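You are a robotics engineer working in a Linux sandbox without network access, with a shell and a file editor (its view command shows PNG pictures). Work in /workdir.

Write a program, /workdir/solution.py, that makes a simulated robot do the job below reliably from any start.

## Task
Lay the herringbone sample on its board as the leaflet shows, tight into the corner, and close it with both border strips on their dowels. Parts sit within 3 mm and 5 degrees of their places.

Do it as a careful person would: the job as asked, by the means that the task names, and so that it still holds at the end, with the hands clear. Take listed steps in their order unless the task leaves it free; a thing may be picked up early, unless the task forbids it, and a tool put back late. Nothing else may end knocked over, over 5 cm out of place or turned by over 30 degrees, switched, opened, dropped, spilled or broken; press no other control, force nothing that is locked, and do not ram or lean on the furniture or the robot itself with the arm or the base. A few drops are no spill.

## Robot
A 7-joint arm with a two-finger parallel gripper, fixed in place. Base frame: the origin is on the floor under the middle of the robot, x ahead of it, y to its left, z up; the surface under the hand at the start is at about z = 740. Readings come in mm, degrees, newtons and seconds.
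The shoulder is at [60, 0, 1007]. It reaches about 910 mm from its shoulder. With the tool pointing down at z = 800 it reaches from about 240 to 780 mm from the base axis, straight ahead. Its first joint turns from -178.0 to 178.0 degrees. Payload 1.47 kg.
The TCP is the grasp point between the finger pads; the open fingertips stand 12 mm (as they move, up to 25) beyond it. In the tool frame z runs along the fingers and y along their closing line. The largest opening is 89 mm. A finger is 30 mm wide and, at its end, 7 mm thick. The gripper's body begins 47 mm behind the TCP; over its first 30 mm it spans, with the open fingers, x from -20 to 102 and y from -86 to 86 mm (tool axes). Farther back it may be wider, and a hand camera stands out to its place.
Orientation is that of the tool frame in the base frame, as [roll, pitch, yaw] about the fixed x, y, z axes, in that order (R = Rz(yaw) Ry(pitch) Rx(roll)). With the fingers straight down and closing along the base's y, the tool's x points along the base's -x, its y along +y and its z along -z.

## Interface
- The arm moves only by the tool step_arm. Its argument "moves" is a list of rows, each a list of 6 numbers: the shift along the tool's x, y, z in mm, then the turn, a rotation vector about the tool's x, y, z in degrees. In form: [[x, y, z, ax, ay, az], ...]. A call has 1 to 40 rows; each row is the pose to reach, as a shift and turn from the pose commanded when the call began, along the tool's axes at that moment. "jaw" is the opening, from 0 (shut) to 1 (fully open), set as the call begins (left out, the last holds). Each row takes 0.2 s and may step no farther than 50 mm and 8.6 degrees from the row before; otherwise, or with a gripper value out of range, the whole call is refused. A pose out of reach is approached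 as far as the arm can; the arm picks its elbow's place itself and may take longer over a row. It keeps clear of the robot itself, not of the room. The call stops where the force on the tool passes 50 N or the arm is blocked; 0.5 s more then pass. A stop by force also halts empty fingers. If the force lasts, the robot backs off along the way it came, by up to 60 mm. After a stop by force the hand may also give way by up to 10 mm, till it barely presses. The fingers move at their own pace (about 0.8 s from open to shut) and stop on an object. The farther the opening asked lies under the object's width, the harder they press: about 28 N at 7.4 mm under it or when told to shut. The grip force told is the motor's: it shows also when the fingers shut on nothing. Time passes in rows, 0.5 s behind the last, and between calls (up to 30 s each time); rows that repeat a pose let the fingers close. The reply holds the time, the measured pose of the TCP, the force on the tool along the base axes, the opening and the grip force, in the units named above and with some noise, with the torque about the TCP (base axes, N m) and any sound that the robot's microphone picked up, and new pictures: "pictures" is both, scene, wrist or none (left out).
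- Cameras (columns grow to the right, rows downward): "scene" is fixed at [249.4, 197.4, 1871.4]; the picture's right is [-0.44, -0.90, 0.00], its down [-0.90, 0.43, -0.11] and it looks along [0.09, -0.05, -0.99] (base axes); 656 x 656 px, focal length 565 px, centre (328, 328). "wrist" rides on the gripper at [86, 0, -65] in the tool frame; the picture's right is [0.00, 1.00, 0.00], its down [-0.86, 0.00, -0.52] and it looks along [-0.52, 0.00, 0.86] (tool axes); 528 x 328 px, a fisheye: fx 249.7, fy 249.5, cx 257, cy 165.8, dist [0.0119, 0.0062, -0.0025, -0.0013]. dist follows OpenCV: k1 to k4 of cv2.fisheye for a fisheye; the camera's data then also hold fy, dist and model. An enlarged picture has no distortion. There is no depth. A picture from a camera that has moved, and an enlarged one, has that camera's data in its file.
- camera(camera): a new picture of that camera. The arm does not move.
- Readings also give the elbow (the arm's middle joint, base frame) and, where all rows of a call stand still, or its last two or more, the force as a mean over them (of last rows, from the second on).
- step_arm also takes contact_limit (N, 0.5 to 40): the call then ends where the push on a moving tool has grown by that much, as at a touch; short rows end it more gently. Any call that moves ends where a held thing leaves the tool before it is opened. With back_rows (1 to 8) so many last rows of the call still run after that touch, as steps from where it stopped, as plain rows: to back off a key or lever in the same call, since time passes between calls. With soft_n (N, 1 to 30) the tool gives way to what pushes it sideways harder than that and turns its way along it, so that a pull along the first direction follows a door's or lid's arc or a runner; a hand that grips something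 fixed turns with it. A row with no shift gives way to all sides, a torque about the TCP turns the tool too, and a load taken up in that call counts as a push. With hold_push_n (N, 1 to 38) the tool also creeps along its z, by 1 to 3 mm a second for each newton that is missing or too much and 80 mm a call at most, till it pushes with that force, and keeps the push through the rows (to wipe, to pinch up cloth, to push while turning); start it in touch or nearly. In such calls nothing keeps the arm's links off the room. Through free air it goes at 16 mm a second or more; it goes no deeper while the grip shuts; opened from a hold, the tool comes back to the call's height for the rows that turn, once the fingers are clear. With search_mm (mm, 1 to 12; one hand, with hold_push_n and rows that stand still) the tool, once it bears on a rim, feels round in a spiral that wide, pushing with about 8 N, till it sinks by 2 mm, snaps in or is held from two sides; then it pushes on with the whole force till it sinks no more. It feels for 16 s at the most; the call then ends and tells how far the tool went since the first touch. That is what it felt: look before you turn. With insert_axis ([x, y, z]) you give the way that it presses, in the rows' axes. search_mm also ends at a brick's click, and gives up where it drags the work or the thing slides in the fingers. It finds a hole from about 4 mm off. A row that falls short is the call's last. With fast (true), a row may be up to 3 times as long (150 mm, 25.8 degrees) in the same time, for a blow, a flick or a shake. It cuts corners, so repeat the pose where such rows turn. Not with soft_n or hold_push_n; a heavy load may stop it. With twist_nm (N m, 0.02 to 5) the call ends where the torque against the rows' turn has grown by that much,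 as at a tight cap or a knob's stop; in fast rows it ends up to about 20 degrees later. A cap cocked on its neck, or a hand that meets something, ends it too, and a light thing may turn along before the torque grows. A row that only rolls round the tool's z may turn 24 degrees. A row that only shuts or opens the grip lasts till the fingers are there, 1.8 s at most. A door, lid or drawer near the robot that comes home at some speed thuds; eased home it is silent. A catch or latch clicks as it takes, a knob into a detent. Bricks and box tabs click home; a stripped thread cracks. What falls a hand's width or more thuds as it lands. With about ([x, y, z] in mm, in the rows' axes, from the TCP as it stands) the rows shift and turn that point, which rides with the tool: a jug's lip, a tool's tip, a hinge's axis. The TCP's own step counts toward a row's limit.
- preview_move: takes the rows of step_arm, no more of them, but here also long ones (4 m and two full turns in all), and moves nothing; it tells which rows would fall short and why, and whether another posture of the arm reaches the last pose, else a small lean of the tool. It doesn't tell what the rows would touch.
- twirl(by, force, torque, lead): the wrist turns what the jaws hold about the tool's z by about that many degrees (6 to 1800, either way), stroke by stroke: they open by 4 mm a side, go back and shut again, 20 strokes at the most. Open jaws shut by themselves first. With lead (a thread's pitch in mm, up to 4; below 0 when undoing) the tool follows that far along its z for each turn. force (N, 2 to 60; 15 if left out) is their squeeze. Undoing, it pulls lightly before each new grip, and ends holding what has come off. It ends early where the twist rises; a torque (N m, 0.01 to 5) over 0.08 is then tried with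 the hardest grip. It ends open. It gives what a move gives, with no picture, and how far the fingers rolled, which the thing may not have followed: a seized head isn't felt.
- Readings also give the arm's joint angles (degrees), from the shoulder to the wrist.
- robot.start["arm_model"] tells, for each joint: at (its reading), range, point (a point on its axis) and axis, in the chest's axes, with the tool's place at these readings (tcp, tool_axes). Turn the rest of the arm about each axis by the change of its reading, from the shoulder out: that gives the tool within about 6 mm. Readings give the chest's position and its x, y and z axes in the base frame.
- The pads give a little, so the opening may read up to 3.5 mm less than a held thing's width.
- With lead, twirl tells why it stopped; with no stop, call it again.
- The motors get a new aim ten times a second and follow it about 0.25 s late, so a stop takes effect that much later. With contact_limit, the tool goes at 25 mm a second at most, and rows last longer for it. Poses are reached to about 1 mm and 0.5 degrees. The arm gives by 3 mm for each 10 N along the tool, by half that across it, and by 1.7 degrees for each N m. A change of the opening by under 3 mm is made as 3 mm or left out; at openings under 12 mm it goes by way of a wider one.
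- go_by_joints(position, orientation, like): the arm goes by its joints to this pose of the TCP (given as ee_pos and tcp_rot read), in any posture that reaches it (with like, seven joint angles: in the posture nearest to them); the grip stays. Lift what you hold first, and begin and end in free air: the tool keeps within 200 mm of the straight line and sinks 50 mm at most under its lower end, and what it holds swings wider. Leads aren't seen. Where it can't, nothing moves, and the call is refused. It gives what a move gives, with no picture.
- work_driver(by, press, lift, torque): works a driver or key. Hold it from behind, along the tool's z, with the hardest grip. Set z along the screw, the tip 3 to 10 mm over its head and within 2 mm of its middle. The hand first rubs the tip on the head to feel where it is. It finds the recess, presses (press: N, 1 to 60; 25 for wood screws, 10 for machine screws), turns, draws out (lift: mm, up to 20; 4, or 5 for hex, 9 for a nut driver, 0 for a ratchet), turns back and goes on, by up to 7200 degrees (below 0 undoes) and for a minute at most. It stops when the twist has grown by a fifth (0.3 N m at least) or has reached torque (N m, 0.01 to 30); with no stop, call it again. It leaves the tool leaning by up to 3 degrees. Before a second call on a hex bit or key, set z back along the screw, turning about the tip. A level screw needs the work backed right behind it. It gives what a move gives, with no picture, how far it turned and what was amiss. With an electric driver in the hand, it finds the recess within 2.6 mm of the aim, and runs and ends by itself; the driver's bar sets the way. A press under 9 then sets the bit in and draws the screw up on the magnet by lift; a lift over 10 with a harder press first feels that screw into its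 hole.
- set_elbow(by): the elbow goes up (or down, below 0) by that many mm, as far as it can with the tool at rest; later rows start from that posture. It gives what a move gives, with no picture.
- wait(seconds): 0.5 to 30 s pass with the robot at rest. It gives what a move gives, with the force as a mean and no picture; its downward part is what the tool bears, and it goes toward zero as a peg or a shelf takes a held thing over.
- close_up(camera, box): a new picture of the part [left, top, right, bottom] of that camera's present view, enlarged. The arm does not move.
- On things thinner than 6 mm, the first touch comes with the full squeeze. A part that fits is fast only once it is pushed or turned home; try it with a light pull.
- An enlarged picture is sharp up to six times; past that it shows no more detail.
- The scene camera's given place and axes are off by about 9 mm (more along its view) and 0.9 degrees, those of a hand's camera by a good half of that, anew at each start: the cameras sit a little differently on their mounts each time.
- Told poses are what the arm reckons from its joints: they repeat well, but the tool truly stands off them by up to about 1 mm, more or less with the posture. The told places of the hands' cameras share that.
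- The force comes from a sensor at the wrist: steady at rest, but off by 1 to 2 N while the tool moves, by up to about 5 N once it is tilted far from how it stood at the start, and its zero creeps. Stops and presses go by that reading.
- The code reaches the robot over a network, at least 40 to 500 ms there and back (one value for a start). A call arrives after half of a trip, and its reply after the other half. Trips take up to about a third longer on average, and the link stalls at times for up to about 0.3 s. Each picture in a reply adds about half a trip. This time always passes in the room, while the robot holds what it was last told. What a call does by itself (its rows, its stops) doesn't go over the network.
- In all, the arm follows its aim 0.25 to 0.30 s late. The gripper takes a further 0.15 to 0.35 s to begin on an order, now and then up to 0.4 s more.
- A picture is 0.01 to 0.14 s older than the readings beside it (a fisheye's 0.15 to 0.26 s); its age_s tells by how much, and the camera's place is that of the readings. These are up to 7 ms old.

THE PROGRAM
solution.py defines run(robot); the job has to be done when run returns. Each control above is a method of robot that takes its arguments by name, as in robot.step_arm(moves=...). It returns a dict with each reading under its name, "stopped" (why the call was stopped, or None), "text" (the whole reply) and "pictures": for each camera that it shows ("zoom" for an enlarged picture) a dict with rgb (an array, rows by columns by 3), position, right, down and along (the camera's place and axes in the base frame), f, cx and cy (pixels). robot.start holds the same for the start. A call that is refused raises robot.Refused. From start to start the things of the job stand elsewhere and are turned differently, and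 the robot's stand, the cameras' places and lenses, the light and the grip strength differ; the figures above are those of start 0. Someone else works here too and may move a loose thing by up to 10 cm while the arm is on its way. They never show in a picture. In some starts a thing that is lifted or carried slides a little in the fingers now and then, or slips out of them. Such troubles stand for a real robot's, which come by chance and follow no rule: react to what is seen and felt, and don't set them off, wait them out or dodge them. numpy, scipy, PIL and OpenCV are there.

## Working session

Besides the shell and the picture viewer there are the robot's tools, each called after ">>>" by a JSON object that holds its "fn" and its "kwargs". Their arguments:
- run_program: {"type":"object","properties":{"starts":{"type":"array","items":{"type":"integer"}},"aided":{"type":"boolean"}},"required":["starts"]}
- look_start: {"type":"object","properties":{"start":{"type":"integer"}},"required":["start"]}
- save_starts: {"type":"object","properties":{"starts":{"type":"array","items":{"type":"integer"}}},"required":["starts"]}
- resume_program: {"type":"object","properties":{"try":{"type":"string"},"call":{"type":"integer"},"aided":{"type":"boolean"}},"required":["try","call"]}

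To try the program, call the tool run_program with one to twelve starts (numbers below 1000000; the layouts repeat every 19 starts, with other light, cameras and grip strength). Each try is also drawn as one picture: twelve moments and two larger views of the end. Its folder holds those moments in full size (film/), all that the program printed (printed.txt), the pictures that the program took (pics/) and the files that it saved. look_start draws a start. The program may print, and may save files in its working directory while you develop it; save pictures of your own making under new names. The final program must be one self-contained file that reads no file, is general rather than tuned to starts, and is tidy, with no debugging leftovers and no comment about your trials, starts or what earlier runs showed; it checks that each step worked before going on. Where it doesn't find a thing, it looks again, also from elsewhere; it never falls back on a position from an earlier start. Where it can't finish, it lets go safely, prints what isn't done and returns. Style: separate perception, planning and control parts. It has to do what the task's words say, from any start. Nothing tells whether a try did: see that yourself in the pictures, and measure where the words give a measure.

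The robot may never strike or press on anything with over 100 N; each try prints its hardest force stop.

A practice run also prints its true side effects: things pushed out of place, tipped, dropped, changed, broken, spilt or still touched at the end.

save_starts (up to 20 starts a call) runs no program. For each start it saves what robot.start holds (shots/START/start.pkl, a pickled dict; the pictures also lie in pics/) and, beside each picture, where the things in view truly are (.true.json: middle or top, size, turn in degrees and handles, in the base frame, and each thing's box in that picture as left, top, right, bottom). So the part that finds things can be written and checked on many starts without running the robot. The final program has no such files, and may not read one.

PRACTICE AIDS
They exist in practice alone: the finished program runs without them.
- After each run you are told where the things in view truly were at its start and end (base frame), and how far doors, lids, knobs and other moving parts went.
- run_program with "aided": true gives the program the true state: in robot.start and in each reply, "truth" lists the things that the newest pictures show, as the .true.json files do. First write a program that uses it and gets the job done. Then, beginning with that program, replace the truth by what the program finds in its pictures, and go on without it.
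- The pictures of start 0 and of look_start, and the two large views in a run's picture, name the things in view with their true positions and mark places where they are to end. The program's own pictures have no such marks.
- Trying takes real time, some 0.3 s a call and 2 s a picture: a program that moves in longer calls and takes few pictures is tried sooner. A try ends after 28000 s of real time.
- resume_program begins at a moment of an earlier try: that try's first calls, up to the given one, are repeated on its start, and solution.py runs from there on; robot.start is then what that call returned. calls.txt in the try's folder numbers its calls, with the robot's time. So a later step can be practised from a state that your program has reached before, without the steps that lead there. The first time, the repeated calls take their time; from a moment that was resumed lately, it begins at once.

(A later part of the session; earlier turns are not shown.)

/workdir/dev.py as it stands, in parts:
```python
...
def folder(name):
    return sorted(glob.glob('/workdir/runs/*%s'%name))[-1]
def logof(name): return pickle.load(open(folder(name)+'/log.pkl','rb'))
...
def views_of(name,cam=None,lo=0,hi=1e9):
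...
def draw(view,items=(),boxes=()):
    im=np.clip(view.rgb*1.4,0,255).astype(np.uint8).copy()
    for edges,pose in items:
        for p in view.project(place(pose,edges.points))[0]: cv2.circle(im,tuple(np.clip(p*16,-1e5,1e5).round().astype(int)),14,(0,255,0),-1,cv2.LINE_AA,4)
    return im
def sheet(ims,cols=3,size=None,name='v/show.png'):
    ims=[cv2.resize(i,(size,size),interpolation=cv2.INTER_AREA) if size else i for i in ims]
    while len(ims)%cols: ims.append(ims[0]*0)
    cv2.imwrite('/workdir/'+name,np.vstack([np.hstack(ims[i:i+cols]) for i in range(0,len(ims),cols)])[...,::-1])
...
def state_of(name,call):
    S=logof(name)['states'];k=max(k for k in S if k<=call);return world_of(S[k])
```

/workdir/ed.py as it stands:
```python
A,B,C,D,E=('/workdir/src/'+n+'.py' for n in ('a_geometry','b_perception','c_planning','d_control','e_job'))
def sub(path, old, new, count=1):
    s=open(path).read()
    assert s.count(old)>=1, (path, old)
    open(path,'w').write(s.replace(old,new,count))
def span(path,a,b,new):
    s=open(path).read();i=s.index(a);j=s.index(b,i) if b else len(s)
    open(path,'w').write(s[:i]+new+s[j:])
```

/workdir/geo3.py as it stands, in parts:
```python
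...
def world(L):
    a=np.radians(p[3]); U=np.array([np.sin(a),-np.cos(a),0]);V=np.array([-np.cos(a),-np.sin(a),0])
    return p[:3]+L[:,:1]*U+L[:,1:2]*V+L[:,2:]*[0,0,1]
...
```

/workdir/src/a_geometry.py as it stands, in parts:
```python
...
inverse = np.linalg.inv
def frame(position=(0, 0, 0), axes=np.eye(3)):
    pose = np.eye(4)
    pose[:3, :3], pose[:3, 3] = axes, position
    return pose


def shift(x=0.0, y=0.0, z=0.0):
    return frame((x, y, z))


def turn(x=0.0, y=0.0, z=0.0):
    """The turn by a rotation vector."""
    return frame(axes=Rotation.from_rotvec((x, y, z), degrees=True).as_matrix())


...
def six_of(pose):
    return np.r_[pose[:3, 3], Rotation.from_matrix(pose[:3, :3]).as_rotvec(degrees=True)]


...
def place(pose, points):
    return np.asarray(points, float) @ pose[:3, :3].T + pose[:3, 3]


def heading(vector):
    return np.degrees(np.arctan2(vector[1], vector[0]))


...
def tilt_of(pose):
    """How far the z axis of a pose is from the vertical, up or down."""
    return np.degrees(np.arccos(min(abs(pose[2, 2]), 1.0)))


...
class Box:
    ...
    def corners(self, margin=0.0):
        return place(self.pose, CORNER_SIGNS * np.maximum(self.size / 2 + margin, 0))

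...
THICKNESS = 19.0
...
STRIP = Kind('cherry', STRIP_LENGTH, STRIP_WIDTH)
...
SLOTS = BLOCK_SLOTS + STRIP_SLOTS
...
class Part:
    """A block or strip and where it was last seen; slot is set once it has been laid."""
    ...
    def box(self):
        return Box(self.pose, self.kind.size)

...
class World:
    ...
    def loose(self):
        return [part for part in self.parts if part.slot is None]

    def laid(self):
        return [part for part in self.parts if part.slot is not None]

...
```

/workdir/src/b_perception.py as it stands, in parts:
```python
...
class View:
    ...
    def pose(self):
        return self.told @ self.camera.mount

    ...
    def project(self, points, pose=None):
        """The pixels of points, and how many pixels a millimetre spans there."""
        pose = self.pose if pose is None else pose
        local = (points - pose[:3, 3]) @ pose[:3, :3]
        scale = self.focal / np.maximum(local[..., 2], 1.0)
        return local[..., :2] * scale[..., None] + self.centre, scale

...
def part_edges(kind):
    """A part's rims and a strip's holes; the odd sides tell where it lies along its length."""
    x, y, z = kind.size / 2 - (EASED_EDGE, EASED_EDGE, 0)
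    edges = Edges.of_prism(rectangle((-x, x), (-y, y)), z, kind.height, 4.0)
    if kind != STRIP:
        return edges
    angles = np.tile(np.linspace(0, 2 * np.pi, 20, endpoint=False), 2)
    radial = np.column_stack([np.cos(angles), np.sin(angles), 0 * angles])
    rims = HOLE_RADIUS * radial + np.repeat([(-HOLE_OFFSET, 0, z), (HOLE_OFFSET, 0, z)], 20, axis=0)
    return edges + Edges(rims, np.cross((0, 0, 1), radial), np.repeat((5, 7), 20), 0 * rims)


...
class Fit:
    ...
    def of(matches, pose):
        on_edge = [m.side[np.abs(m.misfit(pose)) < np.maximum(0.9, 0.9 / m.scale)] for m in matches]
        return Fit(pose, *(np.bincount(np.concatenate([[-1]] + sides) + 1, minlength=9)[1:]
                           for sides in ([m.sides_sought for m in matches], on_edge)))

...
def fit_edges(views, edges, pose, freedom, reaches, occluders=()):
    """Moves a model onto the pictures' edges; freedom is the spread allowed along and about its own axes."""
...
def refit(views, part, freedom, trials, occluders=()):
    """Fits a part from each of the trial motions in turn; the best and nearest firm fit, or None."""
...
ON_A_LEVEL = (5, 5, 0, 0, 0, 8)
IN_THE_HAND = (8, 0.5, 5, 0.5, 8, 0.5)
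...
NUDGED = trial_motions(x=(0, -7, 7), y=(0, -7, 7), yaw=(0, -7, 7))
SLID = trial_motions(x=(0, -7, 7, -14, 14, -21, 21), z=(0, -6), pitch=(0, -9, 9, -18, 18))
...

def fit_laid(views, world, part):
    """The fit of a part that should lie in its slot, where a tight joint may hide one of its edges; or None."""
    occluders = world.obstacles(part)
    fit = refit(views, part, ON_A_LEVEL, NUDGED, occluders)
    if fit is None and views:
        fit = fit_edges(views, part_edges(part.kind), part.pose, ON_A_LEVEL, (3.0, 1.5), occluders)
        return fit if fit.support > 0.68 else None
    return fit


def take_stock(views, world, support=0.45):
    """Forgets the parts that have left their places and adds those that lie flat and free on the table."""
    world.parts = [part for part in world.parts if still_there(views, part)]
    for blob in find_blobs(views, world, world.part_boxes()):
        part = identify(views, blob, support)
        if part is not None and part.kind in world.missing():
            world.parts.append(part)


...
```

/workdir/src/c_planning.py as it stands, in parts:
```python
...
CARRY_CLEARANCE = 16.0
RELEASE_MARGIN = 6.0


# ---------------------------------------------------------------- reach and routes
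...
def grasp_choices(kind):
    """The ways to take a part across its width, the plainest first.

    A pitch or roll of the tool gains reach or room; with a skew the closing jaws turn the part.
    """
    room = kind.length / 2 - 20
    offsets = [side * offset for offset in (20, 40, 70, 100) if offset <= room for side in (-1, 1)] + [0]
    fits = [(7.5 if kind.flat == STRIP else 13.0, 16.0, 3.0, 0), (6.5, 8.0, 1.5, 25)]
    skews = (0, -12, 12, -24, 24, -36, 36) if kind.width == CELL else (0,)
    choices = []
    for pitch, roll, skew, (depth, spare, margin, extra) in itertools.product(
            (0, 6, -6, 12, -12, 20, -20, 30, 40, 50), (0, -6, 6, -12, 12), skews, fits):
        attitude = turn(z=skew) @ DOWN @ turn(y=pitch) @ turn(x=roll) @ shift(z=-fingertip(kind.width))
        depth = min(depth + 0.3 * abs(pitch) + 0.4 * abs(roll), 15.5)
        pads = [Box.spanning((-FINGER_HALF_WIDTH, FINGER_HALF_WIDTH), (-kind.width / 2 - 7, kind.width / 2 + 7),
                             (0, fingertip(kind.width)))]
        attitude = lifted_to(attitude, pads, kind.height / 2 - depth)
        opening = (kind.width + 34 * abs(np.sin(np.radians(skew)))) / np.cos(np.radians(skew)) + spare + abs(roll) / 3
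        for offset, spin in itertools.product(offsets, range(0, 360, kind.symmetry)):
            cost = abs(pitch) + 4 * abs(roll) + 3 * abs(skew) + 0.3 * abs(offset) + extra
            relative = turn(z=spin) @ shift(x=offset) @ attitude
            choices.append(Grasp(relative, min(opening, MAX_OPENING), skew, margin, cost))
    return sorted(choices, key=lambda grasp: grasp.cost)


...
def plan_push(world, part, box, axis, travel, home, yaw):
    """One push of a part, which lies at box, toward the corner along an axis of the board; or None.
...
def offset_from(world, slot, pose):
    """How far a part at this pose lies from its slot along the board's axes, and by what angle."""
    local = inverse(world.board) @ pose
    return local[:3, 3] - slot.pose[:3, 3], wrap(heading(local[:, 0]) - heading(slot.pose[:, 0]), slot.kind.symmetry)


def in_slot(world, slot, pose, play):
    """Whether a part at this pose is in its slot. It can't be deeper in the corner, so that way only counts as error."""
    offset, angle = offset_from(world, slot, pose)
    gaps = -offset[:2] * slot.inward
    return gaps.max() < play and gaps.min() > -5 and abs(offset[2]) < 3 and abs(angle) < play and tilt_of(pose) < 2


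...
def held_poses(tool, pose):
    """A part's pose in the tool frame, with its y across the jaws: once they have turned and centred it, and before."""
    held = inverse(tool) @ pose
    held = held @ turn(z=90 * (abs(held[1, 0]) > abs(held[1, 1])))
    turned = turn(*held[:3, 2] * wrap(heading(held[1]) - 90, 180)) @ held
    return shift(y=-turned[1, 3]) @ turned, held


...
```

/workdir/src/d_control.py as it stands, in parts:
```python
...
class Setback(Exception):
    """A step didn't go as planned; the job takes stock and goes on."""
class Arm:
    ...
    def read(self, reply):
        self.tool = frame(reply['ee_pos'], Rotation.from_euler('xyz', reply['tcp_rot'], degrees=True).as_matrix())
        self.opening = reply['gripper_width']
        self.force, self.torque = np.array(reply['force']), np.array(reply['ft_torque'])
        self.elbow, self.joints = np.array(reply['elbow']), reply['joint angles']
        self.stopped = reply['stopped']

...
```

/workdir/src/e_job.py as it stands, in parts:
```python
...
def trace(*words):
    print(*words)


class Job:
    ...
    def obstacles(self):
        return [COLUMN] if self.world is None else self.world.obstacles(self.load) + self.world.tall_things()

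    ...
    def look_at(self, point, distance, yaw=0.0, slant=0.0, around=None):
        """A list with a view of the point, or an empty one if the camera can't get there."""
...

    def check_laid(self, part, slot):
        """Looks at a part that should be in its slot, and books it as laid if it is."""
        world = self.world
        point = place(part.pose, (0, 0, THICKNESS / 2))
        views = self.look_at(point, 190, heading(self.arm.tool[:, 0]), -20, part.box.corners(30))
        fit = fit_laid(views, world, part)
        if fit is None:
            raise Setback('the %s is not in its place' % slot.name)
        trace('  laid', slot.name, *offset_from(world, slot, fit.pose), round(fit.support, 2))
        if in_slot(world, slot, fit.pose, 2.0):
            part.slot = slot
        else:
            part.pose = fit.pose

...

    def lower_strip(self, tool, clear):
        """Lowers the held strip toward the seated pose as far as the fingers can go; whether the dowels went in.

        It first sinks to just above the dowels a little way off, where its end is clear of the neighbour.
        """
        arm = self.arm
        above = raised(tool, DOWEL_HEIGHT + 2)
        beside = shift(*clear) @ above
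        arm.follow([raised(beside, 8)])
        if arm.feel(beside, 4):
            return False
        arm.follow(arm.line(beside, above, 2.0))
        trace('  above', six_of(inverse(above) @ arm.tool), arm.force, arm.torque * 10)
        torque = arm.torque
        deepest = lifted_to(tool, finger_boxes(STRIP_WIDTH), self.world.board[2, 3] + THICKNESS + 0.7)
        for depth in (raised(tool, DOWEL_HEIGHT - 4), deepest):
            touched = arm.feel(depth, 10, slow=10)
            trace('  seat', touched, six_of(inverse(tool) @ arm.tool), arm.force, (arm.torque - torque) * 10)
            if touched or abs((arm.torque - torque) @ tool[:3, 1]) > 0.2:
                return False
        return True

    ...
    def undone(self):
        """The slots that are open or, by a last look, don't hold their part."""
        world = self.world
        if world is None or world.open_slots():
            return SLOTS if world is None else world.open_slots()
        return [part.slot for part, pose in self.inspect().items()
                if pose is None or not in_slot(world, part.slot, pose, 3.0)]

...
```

View /workdir/v/show.png

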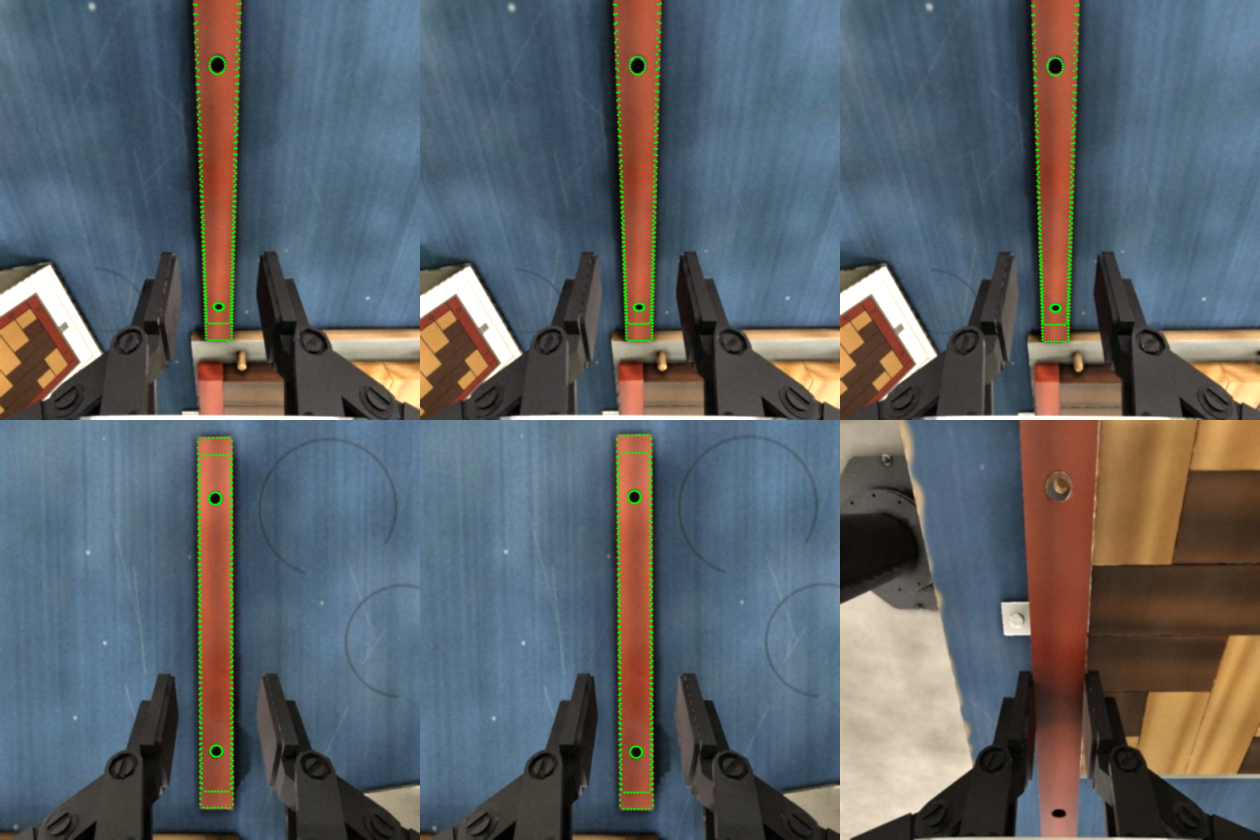

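```bash
cd /workdir && for s in 021_start21 021_start33 021_start36 021_start25 020_start2 020_start6 020_start17 019_start1; do echo == $s; sed -n '/near border strip 1/,$p' runs/$s/trace.txt | grep -E "sight|hold|above|seat|laid|pick|push" | cut -c1-130; done
```

```text
== 021_start21
[614]   push True True 1.4 [-1.7 -0.5  0.5] 0.0 [-25.7   0.    0. ]
[615]   pick border strip 19.0 [520.9 380.4 749.5   0.    0.   90.8] cost 0.0 [597.6  39.5 776.6  51.3  -0.    0. ]
[618]   sight border strip [-1.3  0.3 -0.1] 0.96
[624]   hold [ 0.   1.5  1.1 -0.2 -0.5  0. ] 0.95 24.1
[627]   above [ 0.4  0.1  0.  -0.1  0.  -0.2] [-1.1 -0.6 -0.3] [ 0.7 -2.1  0.1]
[628]   seat False [ -0.1  -0.5 -11.5  -0.1   0.   -0.1] [-1.6 -0.7 -0.1] [ 0.  -0.1 -0.4]
[629]   seat False [-0.2 -0.2 -8.8  0.1  0.  -0.1] [-1.8 -0.4 -0.2] [-0.2 -0.1  0. ]
[645]   laid near border strip [0.2 0.1 0. ] -0.14626078476260318 0.9
[651]   pick border strip 19.0 [ 600.  -286.6  749.5    0.     0.    88.8] cost 0.0 [611.3 -28.  776.6 -63.2   0.    0. ]
[655]   sight border strip [ 0.9 -0.8  0.2] 0.96
[662]   hold [-3.4 -1.   1.8  0.1 -0.1  0.1] 0.9 24.1
[664]   hold [ 1.8 -0.1 -0.6  0.   0.3  0.1] 0.92 24.1
[667]   above [ 0.5 -0.2  0.  -0.   0.1 -0. ] [-1.2 -0.5 -0.1] [ 0.6 -2.3  0.1]
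[668]   seat False [  1.2  -0.7 -11.9  -0.    0.2  -0.1] [ 1.8 -0.4 -0.1] [0.  0.2 0.2]
[669]   seat False [  1.3  -0.6 -10.2  -0.    0.2  -0.1] [ 1.5 -0.5  1. ] [ 0.  -0.2  0.2]
[685]   laid right border strip [ 0.3 -0.3  0. ] 0.04650161720942947 0.81
[691] The sample is laid and closed with both border strips.
== 021_start33
[527]   pick border strip 19.0 [ 533.2 -279.2  749.5    0.     0.    97.9] cost 0.0 [549.5 -30.5 776.6 -51.6  -0.   -0. ]
[531]   sight border strip [0.1 0.2 0. ] 0.98
[538]   hold [-0.8  0.   1.   0.   0.  -0. ] 0.93 24.0
[541]   above [ 0.3 -0.1  0.1  0.2  0.  -0. ] [ 0.   0.3 -0.3] [-0.7 -0.1  0.2]
[542]   seat False [  0.6   0.1 -11.8  -0.3   0.1  -0. ] [0.6 4.  0.2] [ 1.1 -0.2 -0.2]
[543]   seat False [ 0.4  0.1 -9.2 -0.3  0.1 -0. ] [0.2 3.7 0.7] [ 0.8 -0.4 -0.1]
[559]   laid near border strip [-0.9 -0.1  0. ] -0.10132275879801966 0.95
[565]   pick border strip 19.0 [467.9 433.1 749.5   0.    0.   87.1] cost 0.0 [595.   46.7 776.6  40.4   0.    0. ]
[568]   sight border strip [-0.1 -0.1 -0.1] 0.94
[575]   hold [ 0.6 -0.3  1.4  0.1 -0.2 -0. ] 0.94 24.0
[578]   above [-0.  -0.7  0.1 -0.   0.1  0.2] [-0.2  0.2 -0.7] [-0.5 -0.4  0.1]
[579]   seat False [  0.1  -0.6 -11.4  -0.    0.1   0.2] [ 0.2  0.2 -0.7] [0.  0.4 0.2]
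[580]   seat False [  0.1  -0.6 -11.4  -0.    0.1   0.2] [ 0.2  0.1 -0.8] [-0.1  0.3  0.2]
[596]   laid right border strip [-0.6 -0.2  0. ] 0.02652978706929332 0.96
[601] The sample is laid and closed with both border strips.
== 021_start36
[541]   pick border strip 19.0 [ 691.3 -279.8  749.5    0.     0.    87.5] cost 0.0 [690.5 -23.9 776.6 -68.6   0.    0. ]
[544]   sight border strip [ 0.5 -0.3  0. ] 0.96
[551]   hold [-1.3  0.3  1.3 -0.   0.3 -0.1] 0.89 24.1
[554]   above [ 0.4  0.4 -0.2 -0.2  0.  -0.2] [-0.4 -0.6 -0.4] [ 1.2 -0.8 -0.3]
[555]   seat False [  0.5  -0.  -11.6  -0.3   0.   -0.2] [ 0.3  2.3 -0.4] [-0.5 -0.4  0.1]
[556]   seat False [ 0.5  0.1 -9.9 -0.2  0.  -0.1] [-0.2  0.4 -0.6] [-0.5 -0.1 -0.2]
[572]   laid near border strip [-0.8  0.4  0. ] 0.17665162437482707 0.93
[577]   pick border strip 19.0 [702.4 408.9 749.5   0.    0.   85.7] cost 27.0 [720.4  27.8 776.2  57.9  -0.   -6. ]
[579]   sight border strip [ 1.4  0.4 -0.2] 1.0
[585]   hold [-0.1 -0.   1.1 -0.  -0.3  0.1] 0.93 24.1
[593]   pick border strip 19.0 [580.8 400.3 749.5   0.    0.   37.4] cost 0.0 [656.8  37.5 776.6  -0.1   0.    0. ]
[595]   sight border strip [-1.6 -0.6 -0. ] 0.95
[601]   hold [ 0.8  0.4  1.  -0.1 -0.2  0.1] 0.88 24.1
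[604]   above [0.2 0.5 0.1 0.1 0.1 0. ] [-0.5 -0.6 -0.9] [ 1.2 -1.  -0.1]
[605]   seat False [  0.5  -0.3 -10.1   0.1   0.1   0. ] [-0.7 -0.3 -0.6] [ 0.  -0.3  0.1]
[606]   seat False [ 0.3 -0.4 -9.3  0.1  0.1  0. ] [-0.6 -0.4 -0.5] [ 0.1 -0.2  0.1]
[623]   laid right border strip [-0.4 -0.5  0. ] -0.020772928986147576 0.77
== 021_start25
[628]   push True True 0.8 [-0.9 -0.2 -0.3] 0.0 [-7.3  0.   0. ]
[629]   pick border strip 19.0 [ 726.6 -259.8  749.5    0.     0.    89. ] cost 6.0 [714.5 -21.1 776.2 -69.9  -0.   -6. ]
[643]   pick border strip 19.0 [ 726.7 -260.3  749.5    0.     0.    88.9] cost 6.0 [714.9 -21.1 776.2 -69.9  -0.   -6. ]
[656]   pick border strip 19.0 [ 726.7 -260.4  749.5    0.     0.    89. ] cost 6.0 [714.9 -21.1 776.2 -69.9  -0.   -6. ]
[658]   sight border strip [0.9 0.  0.1] 0.96
[665]   hold [-2.4 -0.4  0.9  0.1  0.1 -0.1] 0.96 23.9
[667]   hold [-0.4 -0.1  0.7  0.   0.6  0.1] 0.96 23.9
[671]   hold [ 0.4  0.4 -0.5 -0.  -0.3 -0.1] 0.96 23.9
[674]   above [ 0.5  0.2 -0.  -0.2  0.1 -0. ] [ 0.5 -0.2 -1.2] [0.5 0.6 0. ]
[675]   seat False [  2.8   0.7 -11.6  -0.4   0.2  -0. ] [1.3 3.4 0.7] [ 1.2 -0.4 -0.6]
[676]   seat False [  2.8   0.7 -11.6  -0.4   0.2  -0. ] [1.4 3.5 0.6] [ 1.4 -0.3 -0.6]
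[692]   laid near border strip [ 0.5 -0.6  0. ] -0.09789832404358378 0.95
[697]   pick border strip 19.0 [738.1 346.3 749.5   0.    0.   90.1] cost 30.0 [755.8  26.2 772.7  63.9  -0.  -30. ]
[711]   pick border strip 19.0 [737.4 347.5 749.5   0.    0.   90.1] cost 30.0 [755.7  26.3 772.7  63.8  -0.  -30. ]
[725]   pick border strip 19.0 [737.4 347.2 749.5   0.    0.   90. ] cost 30.0 [755.5  26.3 772.7  63.8  -0.  -30. ]
[741]   pick border strip 19.0 [737.5 347.1 749.5   0.    0.   90. ] cost 30.0 [755.6  26.3 772.7  63.7  -0.  -30. ]
[743]   sight border strip [0.2 0.5 0.1] 1.0
[749]   hold [-0.9  0.5  2.  -0.1 -0.7  0. ] 0.98 23.9
[758]   pick border strip 19.0 [620.7 339.9 749.5   0.    0.   31.2] cost 0.0 [655.7  31.2 776.6  -0.1   0.    0. ]
[761]   sight border strip [-0.6 -0.5  0. ] 0.95
[768]   hold [ 1.5  1.2  0.6 -0.2 -0.2 -0.1] 0.92 23.9
[771]   above [ 0.3  0.4  0.4  0.2 -0.1 -0. ] [ 0.4  0.2 -0.5] [ 0.   0.3 -0.2]
[772]   seat False [  0.9  -0.  -11.8   0.2   0.1  -0. ] [3.  0.4 0.4] [-0.3 -0.9 -0.1]
[773]   seat False [ 0.9 -0.4 -9.   0.2  0.1 -0. ] [3.7 0.2 0.3] [-0.2 -0.4  0. ]
[792]   laid right border strip [-1.2 -0.6  0. ] 0.023840284474857754 0.92
== 020_start2
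== 020_start6
== 020_start17
== 019_start1
[0]   pick border strip 19.0 [584.9 334.9 749.5   0.    0.   91.3] cost 0.0 [622.6  32.5 776.6  58.7  -0.    0. ]
[2]   sight border strip [-1.3 -0.4 -0.2] 0.96
[8]   hold [ 1.5 -0.6  0.9  0.1 -0.3 -0.1] 0.95
[11]   above [-0.4 -0.  -0.1  0.1  0.   0.2] [ 0.  -1.1 -0.6] [1.7 0.  0.1]
[12]   seat False [  0.1   0.3 -11.4   0.1   0.1   0.2] [ 0.3 -0.9 -0.7] [0.2 0.3 0.1]
[13]   seat False [ 0.1  0.1 -8.8  0.1  0.   0.2] [ 0.2 -1.2 -0.8] [0.1 0.3 0.2]
[29]   laid near border strip [-0.3  0.5  0. ] -0.09 0.97
[29]   pick border strip 19.0 [ 677.9 -263.5  749.5    0.     0.     0.6] cost 0.0 [671.7 -23.1 776.6  23.7   0.    0. ]
[31]   sight border strip [-0.2 -0.6  0.1] 0.96
[37]   hold [ 1.3  0.2  1.3  0.1 -0.2 -0. ] 0.86
[40]   above [ 0.7 -0.1  0.1 -0.1  0.1  0.2] [ 0.3 -1.3 -0.9] [2.  0.3 0.1]
[41]   seat False [  0.4  -0.1 -10.5  -0.1   0.2   0.1] [ 2.4 -0.5 -0.2] [-0.2 -0.4  0.2]
[42]   seat False [  0.4  -0.1 -10.1  -0.1   0.1   0.1] [ 2.9 -1.2  0.2] [-0.6 -0.2  0.3]
```

```bash
cd /workdir && cat > /tmp/e1.py <<'EOF'
from ed import *
sub(B,'np.repeat((5, 7), 20)','np.repeat((3, 1), 20)')
sub(B,'minlength=9','minlength=5')
EOF
python3 /tmp/e1.py; grep -n "minlength\|side >= 0" src/b_perception.py; cat > /tmp/v1.py <<'EOF'
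from dev import *
ims=[]
for name,ks in (('021_start21',(624,662,664)),('021_start25',(665,671,768))):
    w,cam=state_of(name,ks[0])
    V,_=views_of(name,cam,ks[0],ks[-1])
    for k in ks:
        v=V[k]
        best=None
        for pitch in (0,6,-6):
            g=[g for g in grasp_choices(STRIP) if g.cost==abs(pitch) and abs(g.relative[0,2]-np.sin(np.radians(pitch)))<.01 and g.relative[0,0]>0][0]
            f=fit_edges([v],part_edges(STRIP),v.tool@inverse(g.relative),IN_THE_HAND,(5.,3.,1.5))
            if best is None or f.support>best.support: best=f
        f=best
        print(k,f.sought,f.hits,(inverse(v.tool)@f.pose)[:3,3],tilt_of(inverse(v.tool)@f.pose).round(1))
        im=draw(v,[(part_edges(STRIP),f.pose)]);im0=draw(v)
        for s in (1,-1):
            c=v.project(place(f.pose,(90*s,0,9.5)))[0].astype(int)
            pad=lambda i:np.pad(i,((60,60),(60,60),(0,0)))[max(c[1]+20,0):max(c[1]+20,0)+80,c[0]+20:c[0]+100]
            ims.append(np.vstack([cv2.resize(pad(i),(200,200),interpolation=cv2.INTER_CUBIC) for i in (im0,im)]))
sheet(ims,6)
EOF
python3 /tmp/v1.py
```

```text
125:        upper = self.side >= 0
216:        return Fit(pose, *(np.bincount(np.concatenate([[-1]] + sides) + 1, minlength=5)[1:]
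598:    rim = part_edges(kind).points[part_edges(kind).side >= 0]
624 [55 20 55 20] [50 18 53 20] [ 0.3 -1.5 26.6] 0.7
662 [55 19 55 20] [52 13 51 20] [ 0.  -1.  26.1] 0.5
664 [55 15 55 20] [54  8 51 20] [ 1.8 -1.1 26. ] 0.2
665 [56 20 56 20] [56 16 53 20] [ 2.4 -0.4 25.8] 6.0
671 [56 20 56 20] [55 19 52 20] [ 2.4 -0.2 25.6] 5.7
768 [59 20 59 28] [56 19 50 28] [ 1.5 -1.2 26.6] 0.2
```

View /workdir/v/show.png

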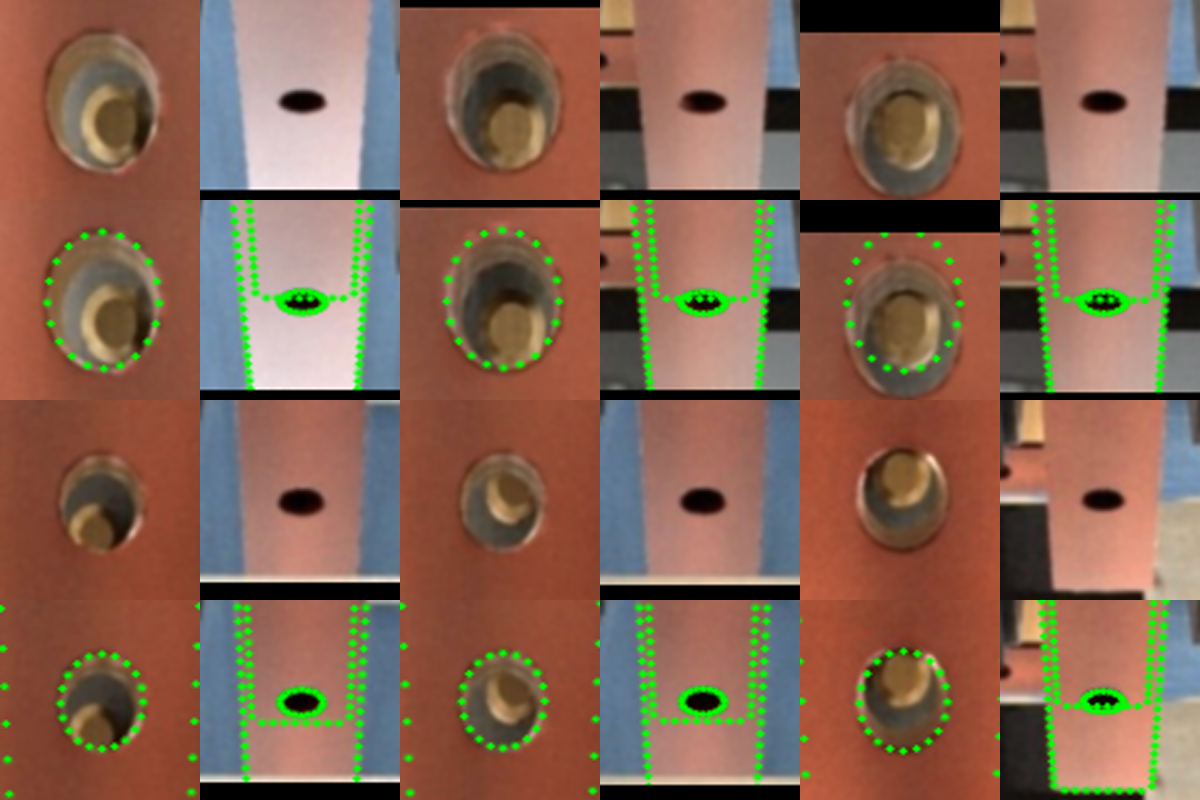

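```bash
cd /workdir && cat > /tmp/e1.py <<'EOF'
from ed import *
span(B,'def fit_laid(','def take_stock','''def fit_laid(views, world, part):
    """The fit of a part that should lie in its slot, or None. Joints between like woods hardly show and are left out."""
    if not views:
        return None
    alike = [other for other in world.laid() if other is not part and other.kind.wood == part.kind.wood]
    occluders = world.obstacles(part) + [Box(other.pose, other.kind.size + 3) for other in alike]
    fit = fit_edges(views, part_edges(part.kind), part.pose, ON_A_LEVEL, (2.0, 1.5), occluders)
    return fit if fit.firm else refit(views, part, ON_A_LEVEL, NUDGED, occluders)


''')
sub(C,'''    fits = [(7.5 if''','''    middle = STRIP_GRASP_OFFSET if kind == STRIP else 0
    fits = [(7.5 if''')
sub(C,'relative = turn(z=spin) @ shift(x=offset) @ attitude','relative = turn(z=spin) @ shift(x=middle + offset) @ attitude')
sub(C,'RELEASE_MARGIN = 6.0\n','RELEASE_MARGIN = 6.0\nSTRIP_GRASP_OFFSET = 8.0  # brings one hole of the held strip well into the picture\n')
EOF
python3 /tmp/e1.py; cat > t_laid.py <<'EOF'
from dev import *
import re
for name in sys.argv[1:]:
    T=open(folder(name)+'/trace.txt').read();S=logof(name)['states']
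    _,cam=state_of(name,100);out=[]
    for k,sl in re.findall(r'\[(\d+)\]   laid (.*?) \[',T):
        k=int(k);w,_=state_of(name,k-1);V,_=views_of(name,cam,k,k)
        slot=[s for s in SLOTS if s.name==sl][0]
        p=min([p for p in w.loose() if p.kind==slot.kind],key=lambda p:np.linalg.norm(p.pose[:3,3]-(w.board@slot.pose)[:3,3]));p.pose=w.board@slot.pose
        f=fit_laid(list(V.values()),w,p)
        out.append(f and '%.1f,%.1f:%.2f'%(*offset_from(w,slot,f.pose)[0][:2],f.support))
    print(name,'laid',*out)
    for k in re.findall(r'\[(\d+)\]   inspect',T):
        k=int(k);w,_=state_of(name,k);V,_=views_of(name,cam,k-5,k);V=list(V.values())[-2:];out=[]
        for p in w.laid():
            f=fit_laid(V,w,p);o=f and offset_from(w,p.slot,f.pose)[0][:2]
            if f is None or np.abs(o).max()>1.6:
                g=fit_edges(V,part_edges(p.kind),p.pose,ON_A_LEVEL,(2.,1.5),w.obstacles(p)+[Box(q.pose,q.kind.size+3) for q in w.laid() if q is not p and q.kind.wood==p.kind.wood])
                out.append((SLOTS.index(p.slot),o,g.sought,g.hits))
        print('  ',k,*out)
EOF
python3 t_laid.py 021_start21 021_start33 021_start36 021_start25
```

```text
021_start21 laid 0.6,0.5:1.00 -0.4,-0.6:0.99 -0.3,-0.2:1.00 0.5,0.2:1.00 0.3,-0.7:1.00 -0.5,-1.0:0.98 -0.2,-0.4:1.00 0.7,-0.3:0.98 -0.3,-0.3:1.00 -0.6,-1.0:0.98 0.4,-0.9:0.98 -0.4,0.8:1.00 -0.3,-1.4:1.00 1.0,0.0:1.00 -1.1,-1.5:1.00 -0.4,-1.3:1.00 0.2,0.2:0.89 0.2,-0.3:0.77
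   608 (12, None, array([ 0, 18, 18, 18]), array([ 0,  7, 18, 18])) (10, None, array([18, 18, 58, 18]), array([18, 18, 21, 17]))
   651 (12, None, array([ 0, 18, 18, 18]), array([ 0,  3, 18, 18])) (9, array([2.5, 0.1]), array([18, 18, 18, 18]), array([18,  3, 18, 18])) (1, None, array([58, 18, 18, 18]), array([55, 18,  4, 18]))
   691 (12, None, array([ 0, 18, 18, 18]), array([ 0,  3, 18, 18])) (1, None, array([58, 18, 18, 18]), array([57, 18,  4, 18]))
021_start33 laid 0.8,-0.6:1.00 -0.8,-0.8:0.97 -0.7,-0.8:1.00 -0.9,-0.8:1.00 -0.3,0.1:1.00 -1.0,-0.5:0.91 -0.8,-0.5:1.00 -0.6,-1.0:1.00 -0.8,0.2:1.00 -0.9,-0.5:0.96 -0.4,-0.5:1.00 0.2,0.0:1.00 -1.2,-0.8:1.00 0.1,-0.2:1.00 -1.2,-0.8:1.00 -1.0,-0.7:1.00 -0.9,-0.1:0.94 -0.6,-0.2:0.96
   527 (12, None, array([ 0, 18, 18, 18]), array([ 0,  6, 18, 18])) (10, None, array([18, 18, 57, 18]), array([18, 18, 16, 18]))
   565 (12, array([-0.7, -6.5]), array([ 0, 18, 18, 18]), array([ 0,  7, 18, 18])) (10, None, array([18, 18, 58, 18]), array([18, 18, 17, 18])) (9, array([ 2.3, -0.2]), array([18, 18, 20, 18]), array([18,  3, 20, 18]))
   601 (12, array([-0.5, -6.9]), array([ 0, 18, 18, 18]), array([ 0,  7, 18, 18])) (10, None, array([18, 18, 57, 18]), array([18, 18, 18, 18])) (9, array([ 2.5, -0.2]), array([18, 18, 18, 18]), array([18,  3, 18, 18]))
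021_start36 laid -0.3,0.5:1.00 -0.4,-0.2:0.95 -0.5,-0.5:1.00 -0.6,-0.1:1.00 0.1,-0.4:1.00 -0.1,-0.3:0.88 -0.4,-0.1:0.98 -0.3,-0.5:1.00 -0.2,0.1:1.00 -0.6,-0.9:0.98 -0.7,-1.6:1.00 0.5,0.7:0.98 -1.0,-0.9:1.00 0.2,-1.4:1.00 -1.2,-1.0:1.00 -0.5,-1.0:1.00 -0.8,0.5:0.93 -0.3,-0.5:0.75
   541 (10, array([-0.1,  2.1]), array([18, 18, 58, 18]), array([18, 18,  8, 16])) (14, None, array([ 0, 17, 18, 17]), array([ 0,  2, 18, 17]))
   577 (10, array([-0.2,  2. ]), array([18, 18, 58, 18]), array([18, 18,  9, 17])) (9, array([ 2.6, -0.2]), array([18, 18, 20, 18]), array([18,  3, 20, 18]))
   593 (12, None, array([ 0, 18, 18, 18]), array([ 0,  5, 18, 18])) (10, None, array([18, 18, 58, 18]), array([18, 18,  9, 14])) (9, array([ 2.8, -0.3]), array([18, 18, 18, 18]), array([18,  5, 18, 18]))
   628 (9, array([2.8, 0. ]), array([18, 18, 18, 18]), array([18,  4, 18, 18]))
021_start25 laid 0.5,-0.3:1.00 -1.1,-1.3:0.96 -1.2,-0.5:1.00 0.3,-0.8:1.00 -0.8,-1.1:1.00 -1.3,-1.3:0.96 -1.1,-0.6:1.00 0.4,-1.4:1.00 -1.2,-0.4:1.00 -1.6,-1.1:1.00 -0.8,-1.8:1.00 -0.5,0.4:1.00 -1.4,-1.3:1.00 -1.0,0.6:0.97 -1.5,-1.6:1.00 -0.9,-1.1:1.00 0.5,-0.6:0.92 -1.2,-0.6:0.90
   623 (10, None, array([18, 18, 58, 18]), array([12, 18, 18, 15]))
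   643 (10, None, array([18, 18, 58, 18]), array([18, 18, 18, 18]))
   656 (10, None, array([18, 18, 58, 18]), array([ 9, 18, 18, 17]))
   697 (9, array([ 2.9, -0.7]), array([18, 17, 18, 18]), array([ 9,  3, 10, 18])) (10, None, array([18, 18, 58, 18]), array([ 9, 18, 21, 18]))
   711 (9, array([ 2.6, -0.5]), array([18, 18, 18, 18]), array([18,  2, 17, 18])) (10, None, array([18, 18, 58, 18]), array([18, 18, 21, 17]))
   725 (9, array([ 2.5, -0.1]), array([18, 18, 18, 18]), array([18,  2, 18, 18]))
   741 (9, array([ 2.4, -0.1]), array([18, 18, 18, 18]), array([16,  1,  9, 18])) (10, None, array([18, 18, 58, 18]), array([ 9, 18, 21, 18]))
   758 (12, None, array([ 0, 18, 18, 18]), array([ 0,  5, 18, 18])) (9, array([ 2.7, -0.5]), array([18, 17, 18, 18]), array([18,  2, 18, 18])) (10, None, array([18, 18, 58, 18]), array([18, 18, 16, 18]))
   797 (9, array([ 2.6, -0.3]), array([18, 18, 18, 18]), array([17,  3,  9, 18])) (10, None, array([44, 18, 58, 18]), array([18, 16, 24, 17]))
```

```bash
cd /workdir && cat > /tmp/v1.py <<'EOF'
from dev import *
ims=[]
for name,k in (('021_start33',527),('021_start33',601)):
    w,cam=state_of(name,k);V,_=views_of(name,cam,k-5,k)
    for v in list(V.values())[-2:]:
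        its=[(part_edges(p.kind)[part_edges(p.kind).side>=0][::3],p.pose) for p in w.laid() if SLOTS.index(p.slot) in (9,10,12)]
        ims.append(draw(v,its)[60:-120,90:-90]);print(v.rgb.shape,v.focal)
sheet(ims,2,600)
EOF
python3 /tmp/v1.py
```

```text
(528, 528, 3) 280.1
(528, 528, 3) 280.1
(528, 528, 3) 280.1
(528, 528, 3) 280.1
```

View /workdir/v/show.png

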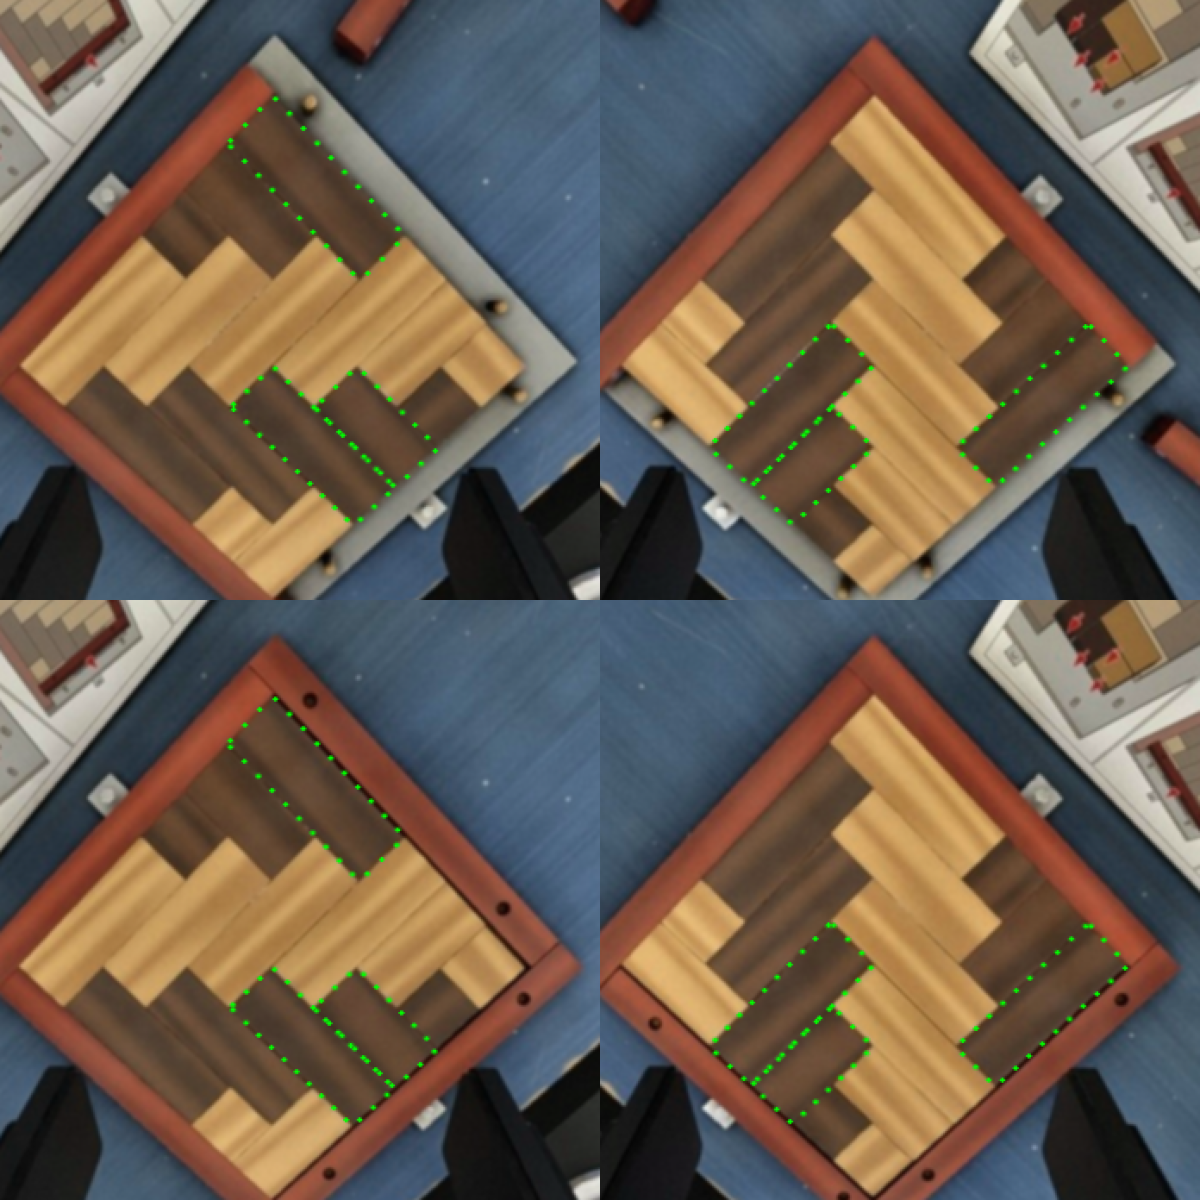

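```bash
cd /workdir && cat > /tmp/e1.py <<'EOF'
from ed import *
span(E,'    def check_laid(','    def lower_strip','''    def look_at_laid(self, part):
        """The fit of a part that should be in its slot, from a close look; or None."""
        point, yaw = place(part.pose, (0, 0, THICKNESS / 2)), heading(self.arm.tool[:, 0])
        views = self.look_at(point, 190, yaw, -20, part.box.corners(30))
        return fit_laid(views, self.world, part) or fit_laid(self.look_at(point, 170, yaw - 70 * np.sign(yaw), 0, part.box.corners(30)), self.world, part)

    def check_laid(self, part, slot):
        """Books a part as laid if a look shows it in its slot."""
        fit = self.look_at_laid(part)
        if fit is None:
            raise Setback('the %s is not in its place' % slot.name)
        trace('  laid', slot.name, *offset_from(self.world, slot, fit.pose), round(fit.support, 2))
        if in_slot(self.world, slot, fit.pose, 2.0):
            part.slot = slot
        else:
            part.pose = fit.pose

    def inspect(self, play):
        """Looks over the board, closely where in doubt; the parts that are out by more than play, with fit or None."""
        world = self.world

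        def out(part, fit):
            return fit is None or not in_slot(world, part.slot, fit.pose, play)

        views = [view for yaw in (-45, 45) for view in self.look_at(world.middle, 300, yaw, -8)]
        fits = {part: self.look_at_laid(part) for part in world.laid() if out(part, fit_laid(views, world, part))}
        trace('  inspect', [(SLOTS.index(p.slot), fit and offset_from(world, p.slot, fit.pose)[0][:2], fit and round(float(fit.support), 2)) for p, fit in fits.items()])
        return {part: fit for part, fit in fits.items() if out(part, fit)}

    def tighten(self):
        """Pushes back the outer blocks that stand out, so that the strips have room."""
        world = self.world
        for part, fit in self.inspect(2.0).items():
            if fit is not None and part.kind != STRIP:
                for axis, gap in enumerate(offset_from(world, part.slot, fit.pose)[0][:2]):
                    push = gap > 2.0 and plan_push(world, part, Box(fit.pose, part.kind.size), axis, gap, True, 0)
                    if push:
                        self.push(push)

''')
sub(E,'''        return [part.slot for part, pose in self.inspect().items()
                if pose is None or not in_slot(world, part.slot, pose, 3.0)]''','''        return [part.slot for part in self.inspect(3.0)]''')
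sub(E,'''        point, yaw = place(part.pose, (0, 0, THICKNESS / 2)), heading(self.arm.tool[:, 0])
        views = self.look_at(point, 190, yaw, -20, part.box.corners(30))
        return fit_laid(views, self.world, part) or fit_laid(self.look_at(point, 170, yaw - 70 * np.sign(yaw), 0, part.box.corners(30)), self.world, part)
''','''        point, yaw = place(part.pose, (0, 0, THICKNESS / 2)), heading(self.arm.tool[:, 0])
        for distance, turn_by, slant in ((190, 0, -20), (170, -np.copysign(70, yaw), 0)):
            fit = fit_laid(self.look_at(point, distance, yaw + turn_by, slant, part.box.corners(30)), self.world, part)
            if fit is not None:
                return fit
        return None
''')
sub(E,'''        """The fit of a part that should be in its slot, from a close look; or None."""''','''        """The fit of a part that should be in its slot, from a close look or a second one; or None."""''')
EOF
python3 /tmp/e1.py; grep -n -B12 -A12 "keeps sliding" runs/021_start25/trace.txt | cut -c1-150
```

```text
113-[320] long walnut block at row 4, column 3 2
114-[326]   push False False -0.1 [ 0.2 -0.3 -0.3] 0.0 [-1.9  0.   0. ]
115-[330]   push True True 0.8 [-0.3 -0.3 -0.2] 0.0 [-6.9  0.   0. ]
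116-[334]   push True True 0.7 [ 0.2 -1.4 -0.4] 0.0 [-2.1  0.   0. ]
117-[338]   laid long walnut block at row 4, column 3 [-1.5 -1.   0. ] 0.33767275273933706 0.99
118-[338] long walnut block at row 1, column 6 1
119-[338]   pick long walnut block 19.0 [ 670.7 -378.   749.5    0.     0.    84.6] cost 24.0 [734.5 -34.2 770.2 -61.2  -0.  -12. ]
120-[340]   sight long walnut block [-0.8 -0.6 -0. ] 0.99
121-[347]   hold [-3.7 -0.7 -1.   0.   4.4 -0.3] 0.86 39.7
122-[350]   hold [-5.7 -0.1  0.1  0.  -3.2  0.3] 0.93 39.7
123-[353]   hold [ 1.1  0.2  1.3  0.  -3.5  0.3] 0.87 39.7
124-[355]   hold [ 4.  -0.3 -1.6  0.   6.9 -0.2] 0.92 39.7
125:[355] Taking stock again: the long walnut block keeps sliding in the fingers.
126-[368]   search around [ 621.  -220.4  759. ] missing ['long walnut block']
127-[368]     candidate long walnut block 19.0 2.85 0.86 [ 616.2 -219.1  749.2   -0.1   -0.   -20.5]
128-[368]     candidate long walnut block 19.0 2.96 0.86 [ 616.3 -219.1  749.5    0.     0.   -20.5]
129-[368]     candidate long walnut block 19.0 2.85 0.86 [ 616.2 -219.1  749.2   -0.2    0.   -20.5]
130-[368]     candidate long walnut block 19.0 2.96 0.86 [ 616.3 -219.1  749.5    0.     0.   -20.5]
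131-[368]     candidate long walnut block 19.0 2.84 0.86 [ 616.2 -219.1  749.1    0.     0.3  159.5]
132-[368]     candidate long walnut block 19.0 2.95 0.86 [ 616.3 -219.1  749.5    0.     0.   159.5]
133-[368]     candidate long walnut block 19.0 2.84 0.86 [ 616.2 -219.1  749.2    0.     0.3  159.5]
134-[368]     candidate long walnut block 19.0 2.95 0.86 [ 616.3 -219.1  749.5    0.     0.   159.5]
135-[368]   search 2.96 ('long walnut block', 19.0, array([ 616.3, -219.1,  749.5,    0. ,    0. ,  -20.5]))
136-[368] long walnut block at row 1, column 6 2
137-[368]   pick long walnut block 19.0 [ 616.3 -219.1  749.5    0.     0.   -20.5] cost 0.0 [597.9 -21.5 770.1   1.   -0.    0. ]
```

```bash
cd /workdir && cat > /tmp/v1.py <<'EOF'
from dev import *
name='021_start25'
w,cam=state_of(name,338)
V,_=views_of(name,cam,341,355)
L=logof(name)['log']
d=[l[2] for l in L[340:347] if l[0]=='step_arm' and l[2]['grip_force']>10][0]
T=frame(d['ee_pos'],Rotation.from_euler('xyz',d['tcp_rot'],degrees=True).as_matrix())
p=min(w.loose(),key=lambda p:np.linalg.norm(p.pose[:3,3]-T[:3,3]))
a,b=held_poses(T,p.pose);print(a[:3,3],tilt_of(a))
ims=[];ims2=[]
for k,v in V.items():
    e=Part(p.kind,v.tool@a);f=refit([v],e,IN_THE_HAND,SLID);print(k,six_of(inverse(e.pose)@f.pose),f.support,f.sought,f.hits)
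    ims.append(draw(v,[(part_edges(p.kind),e.pose)]));ims2.append(draw(v,[(part_edges(p.kind),f.pose)]))
sheet(ims+ims2,4,330)
EOF
python3 /tmp/v1.py
```

```text
[-39.    0.   12.4] 12.200000000000031
347 [-13.2  -0.    2.9   0.    2.9  -0.2] 0.8552631578947368 [29  9 29  9] [27  9 21  8]
350 [-1.1 -0.8 -1.   0.2  0.6  0.2] 0.9210526315789473 [29  9 29  9] [26  9 26  9]
353 [-1.6 -0.5  0.9  0.1 -1.2  0.3] 0.9076923076923077 [28  0 28  9] [26  0 24  9]
355 [-5.  -0.8 -0.6  0.   4.8 -0.2] 0.868421052631579 [29  9 29  9] [28  9 21  8]
```

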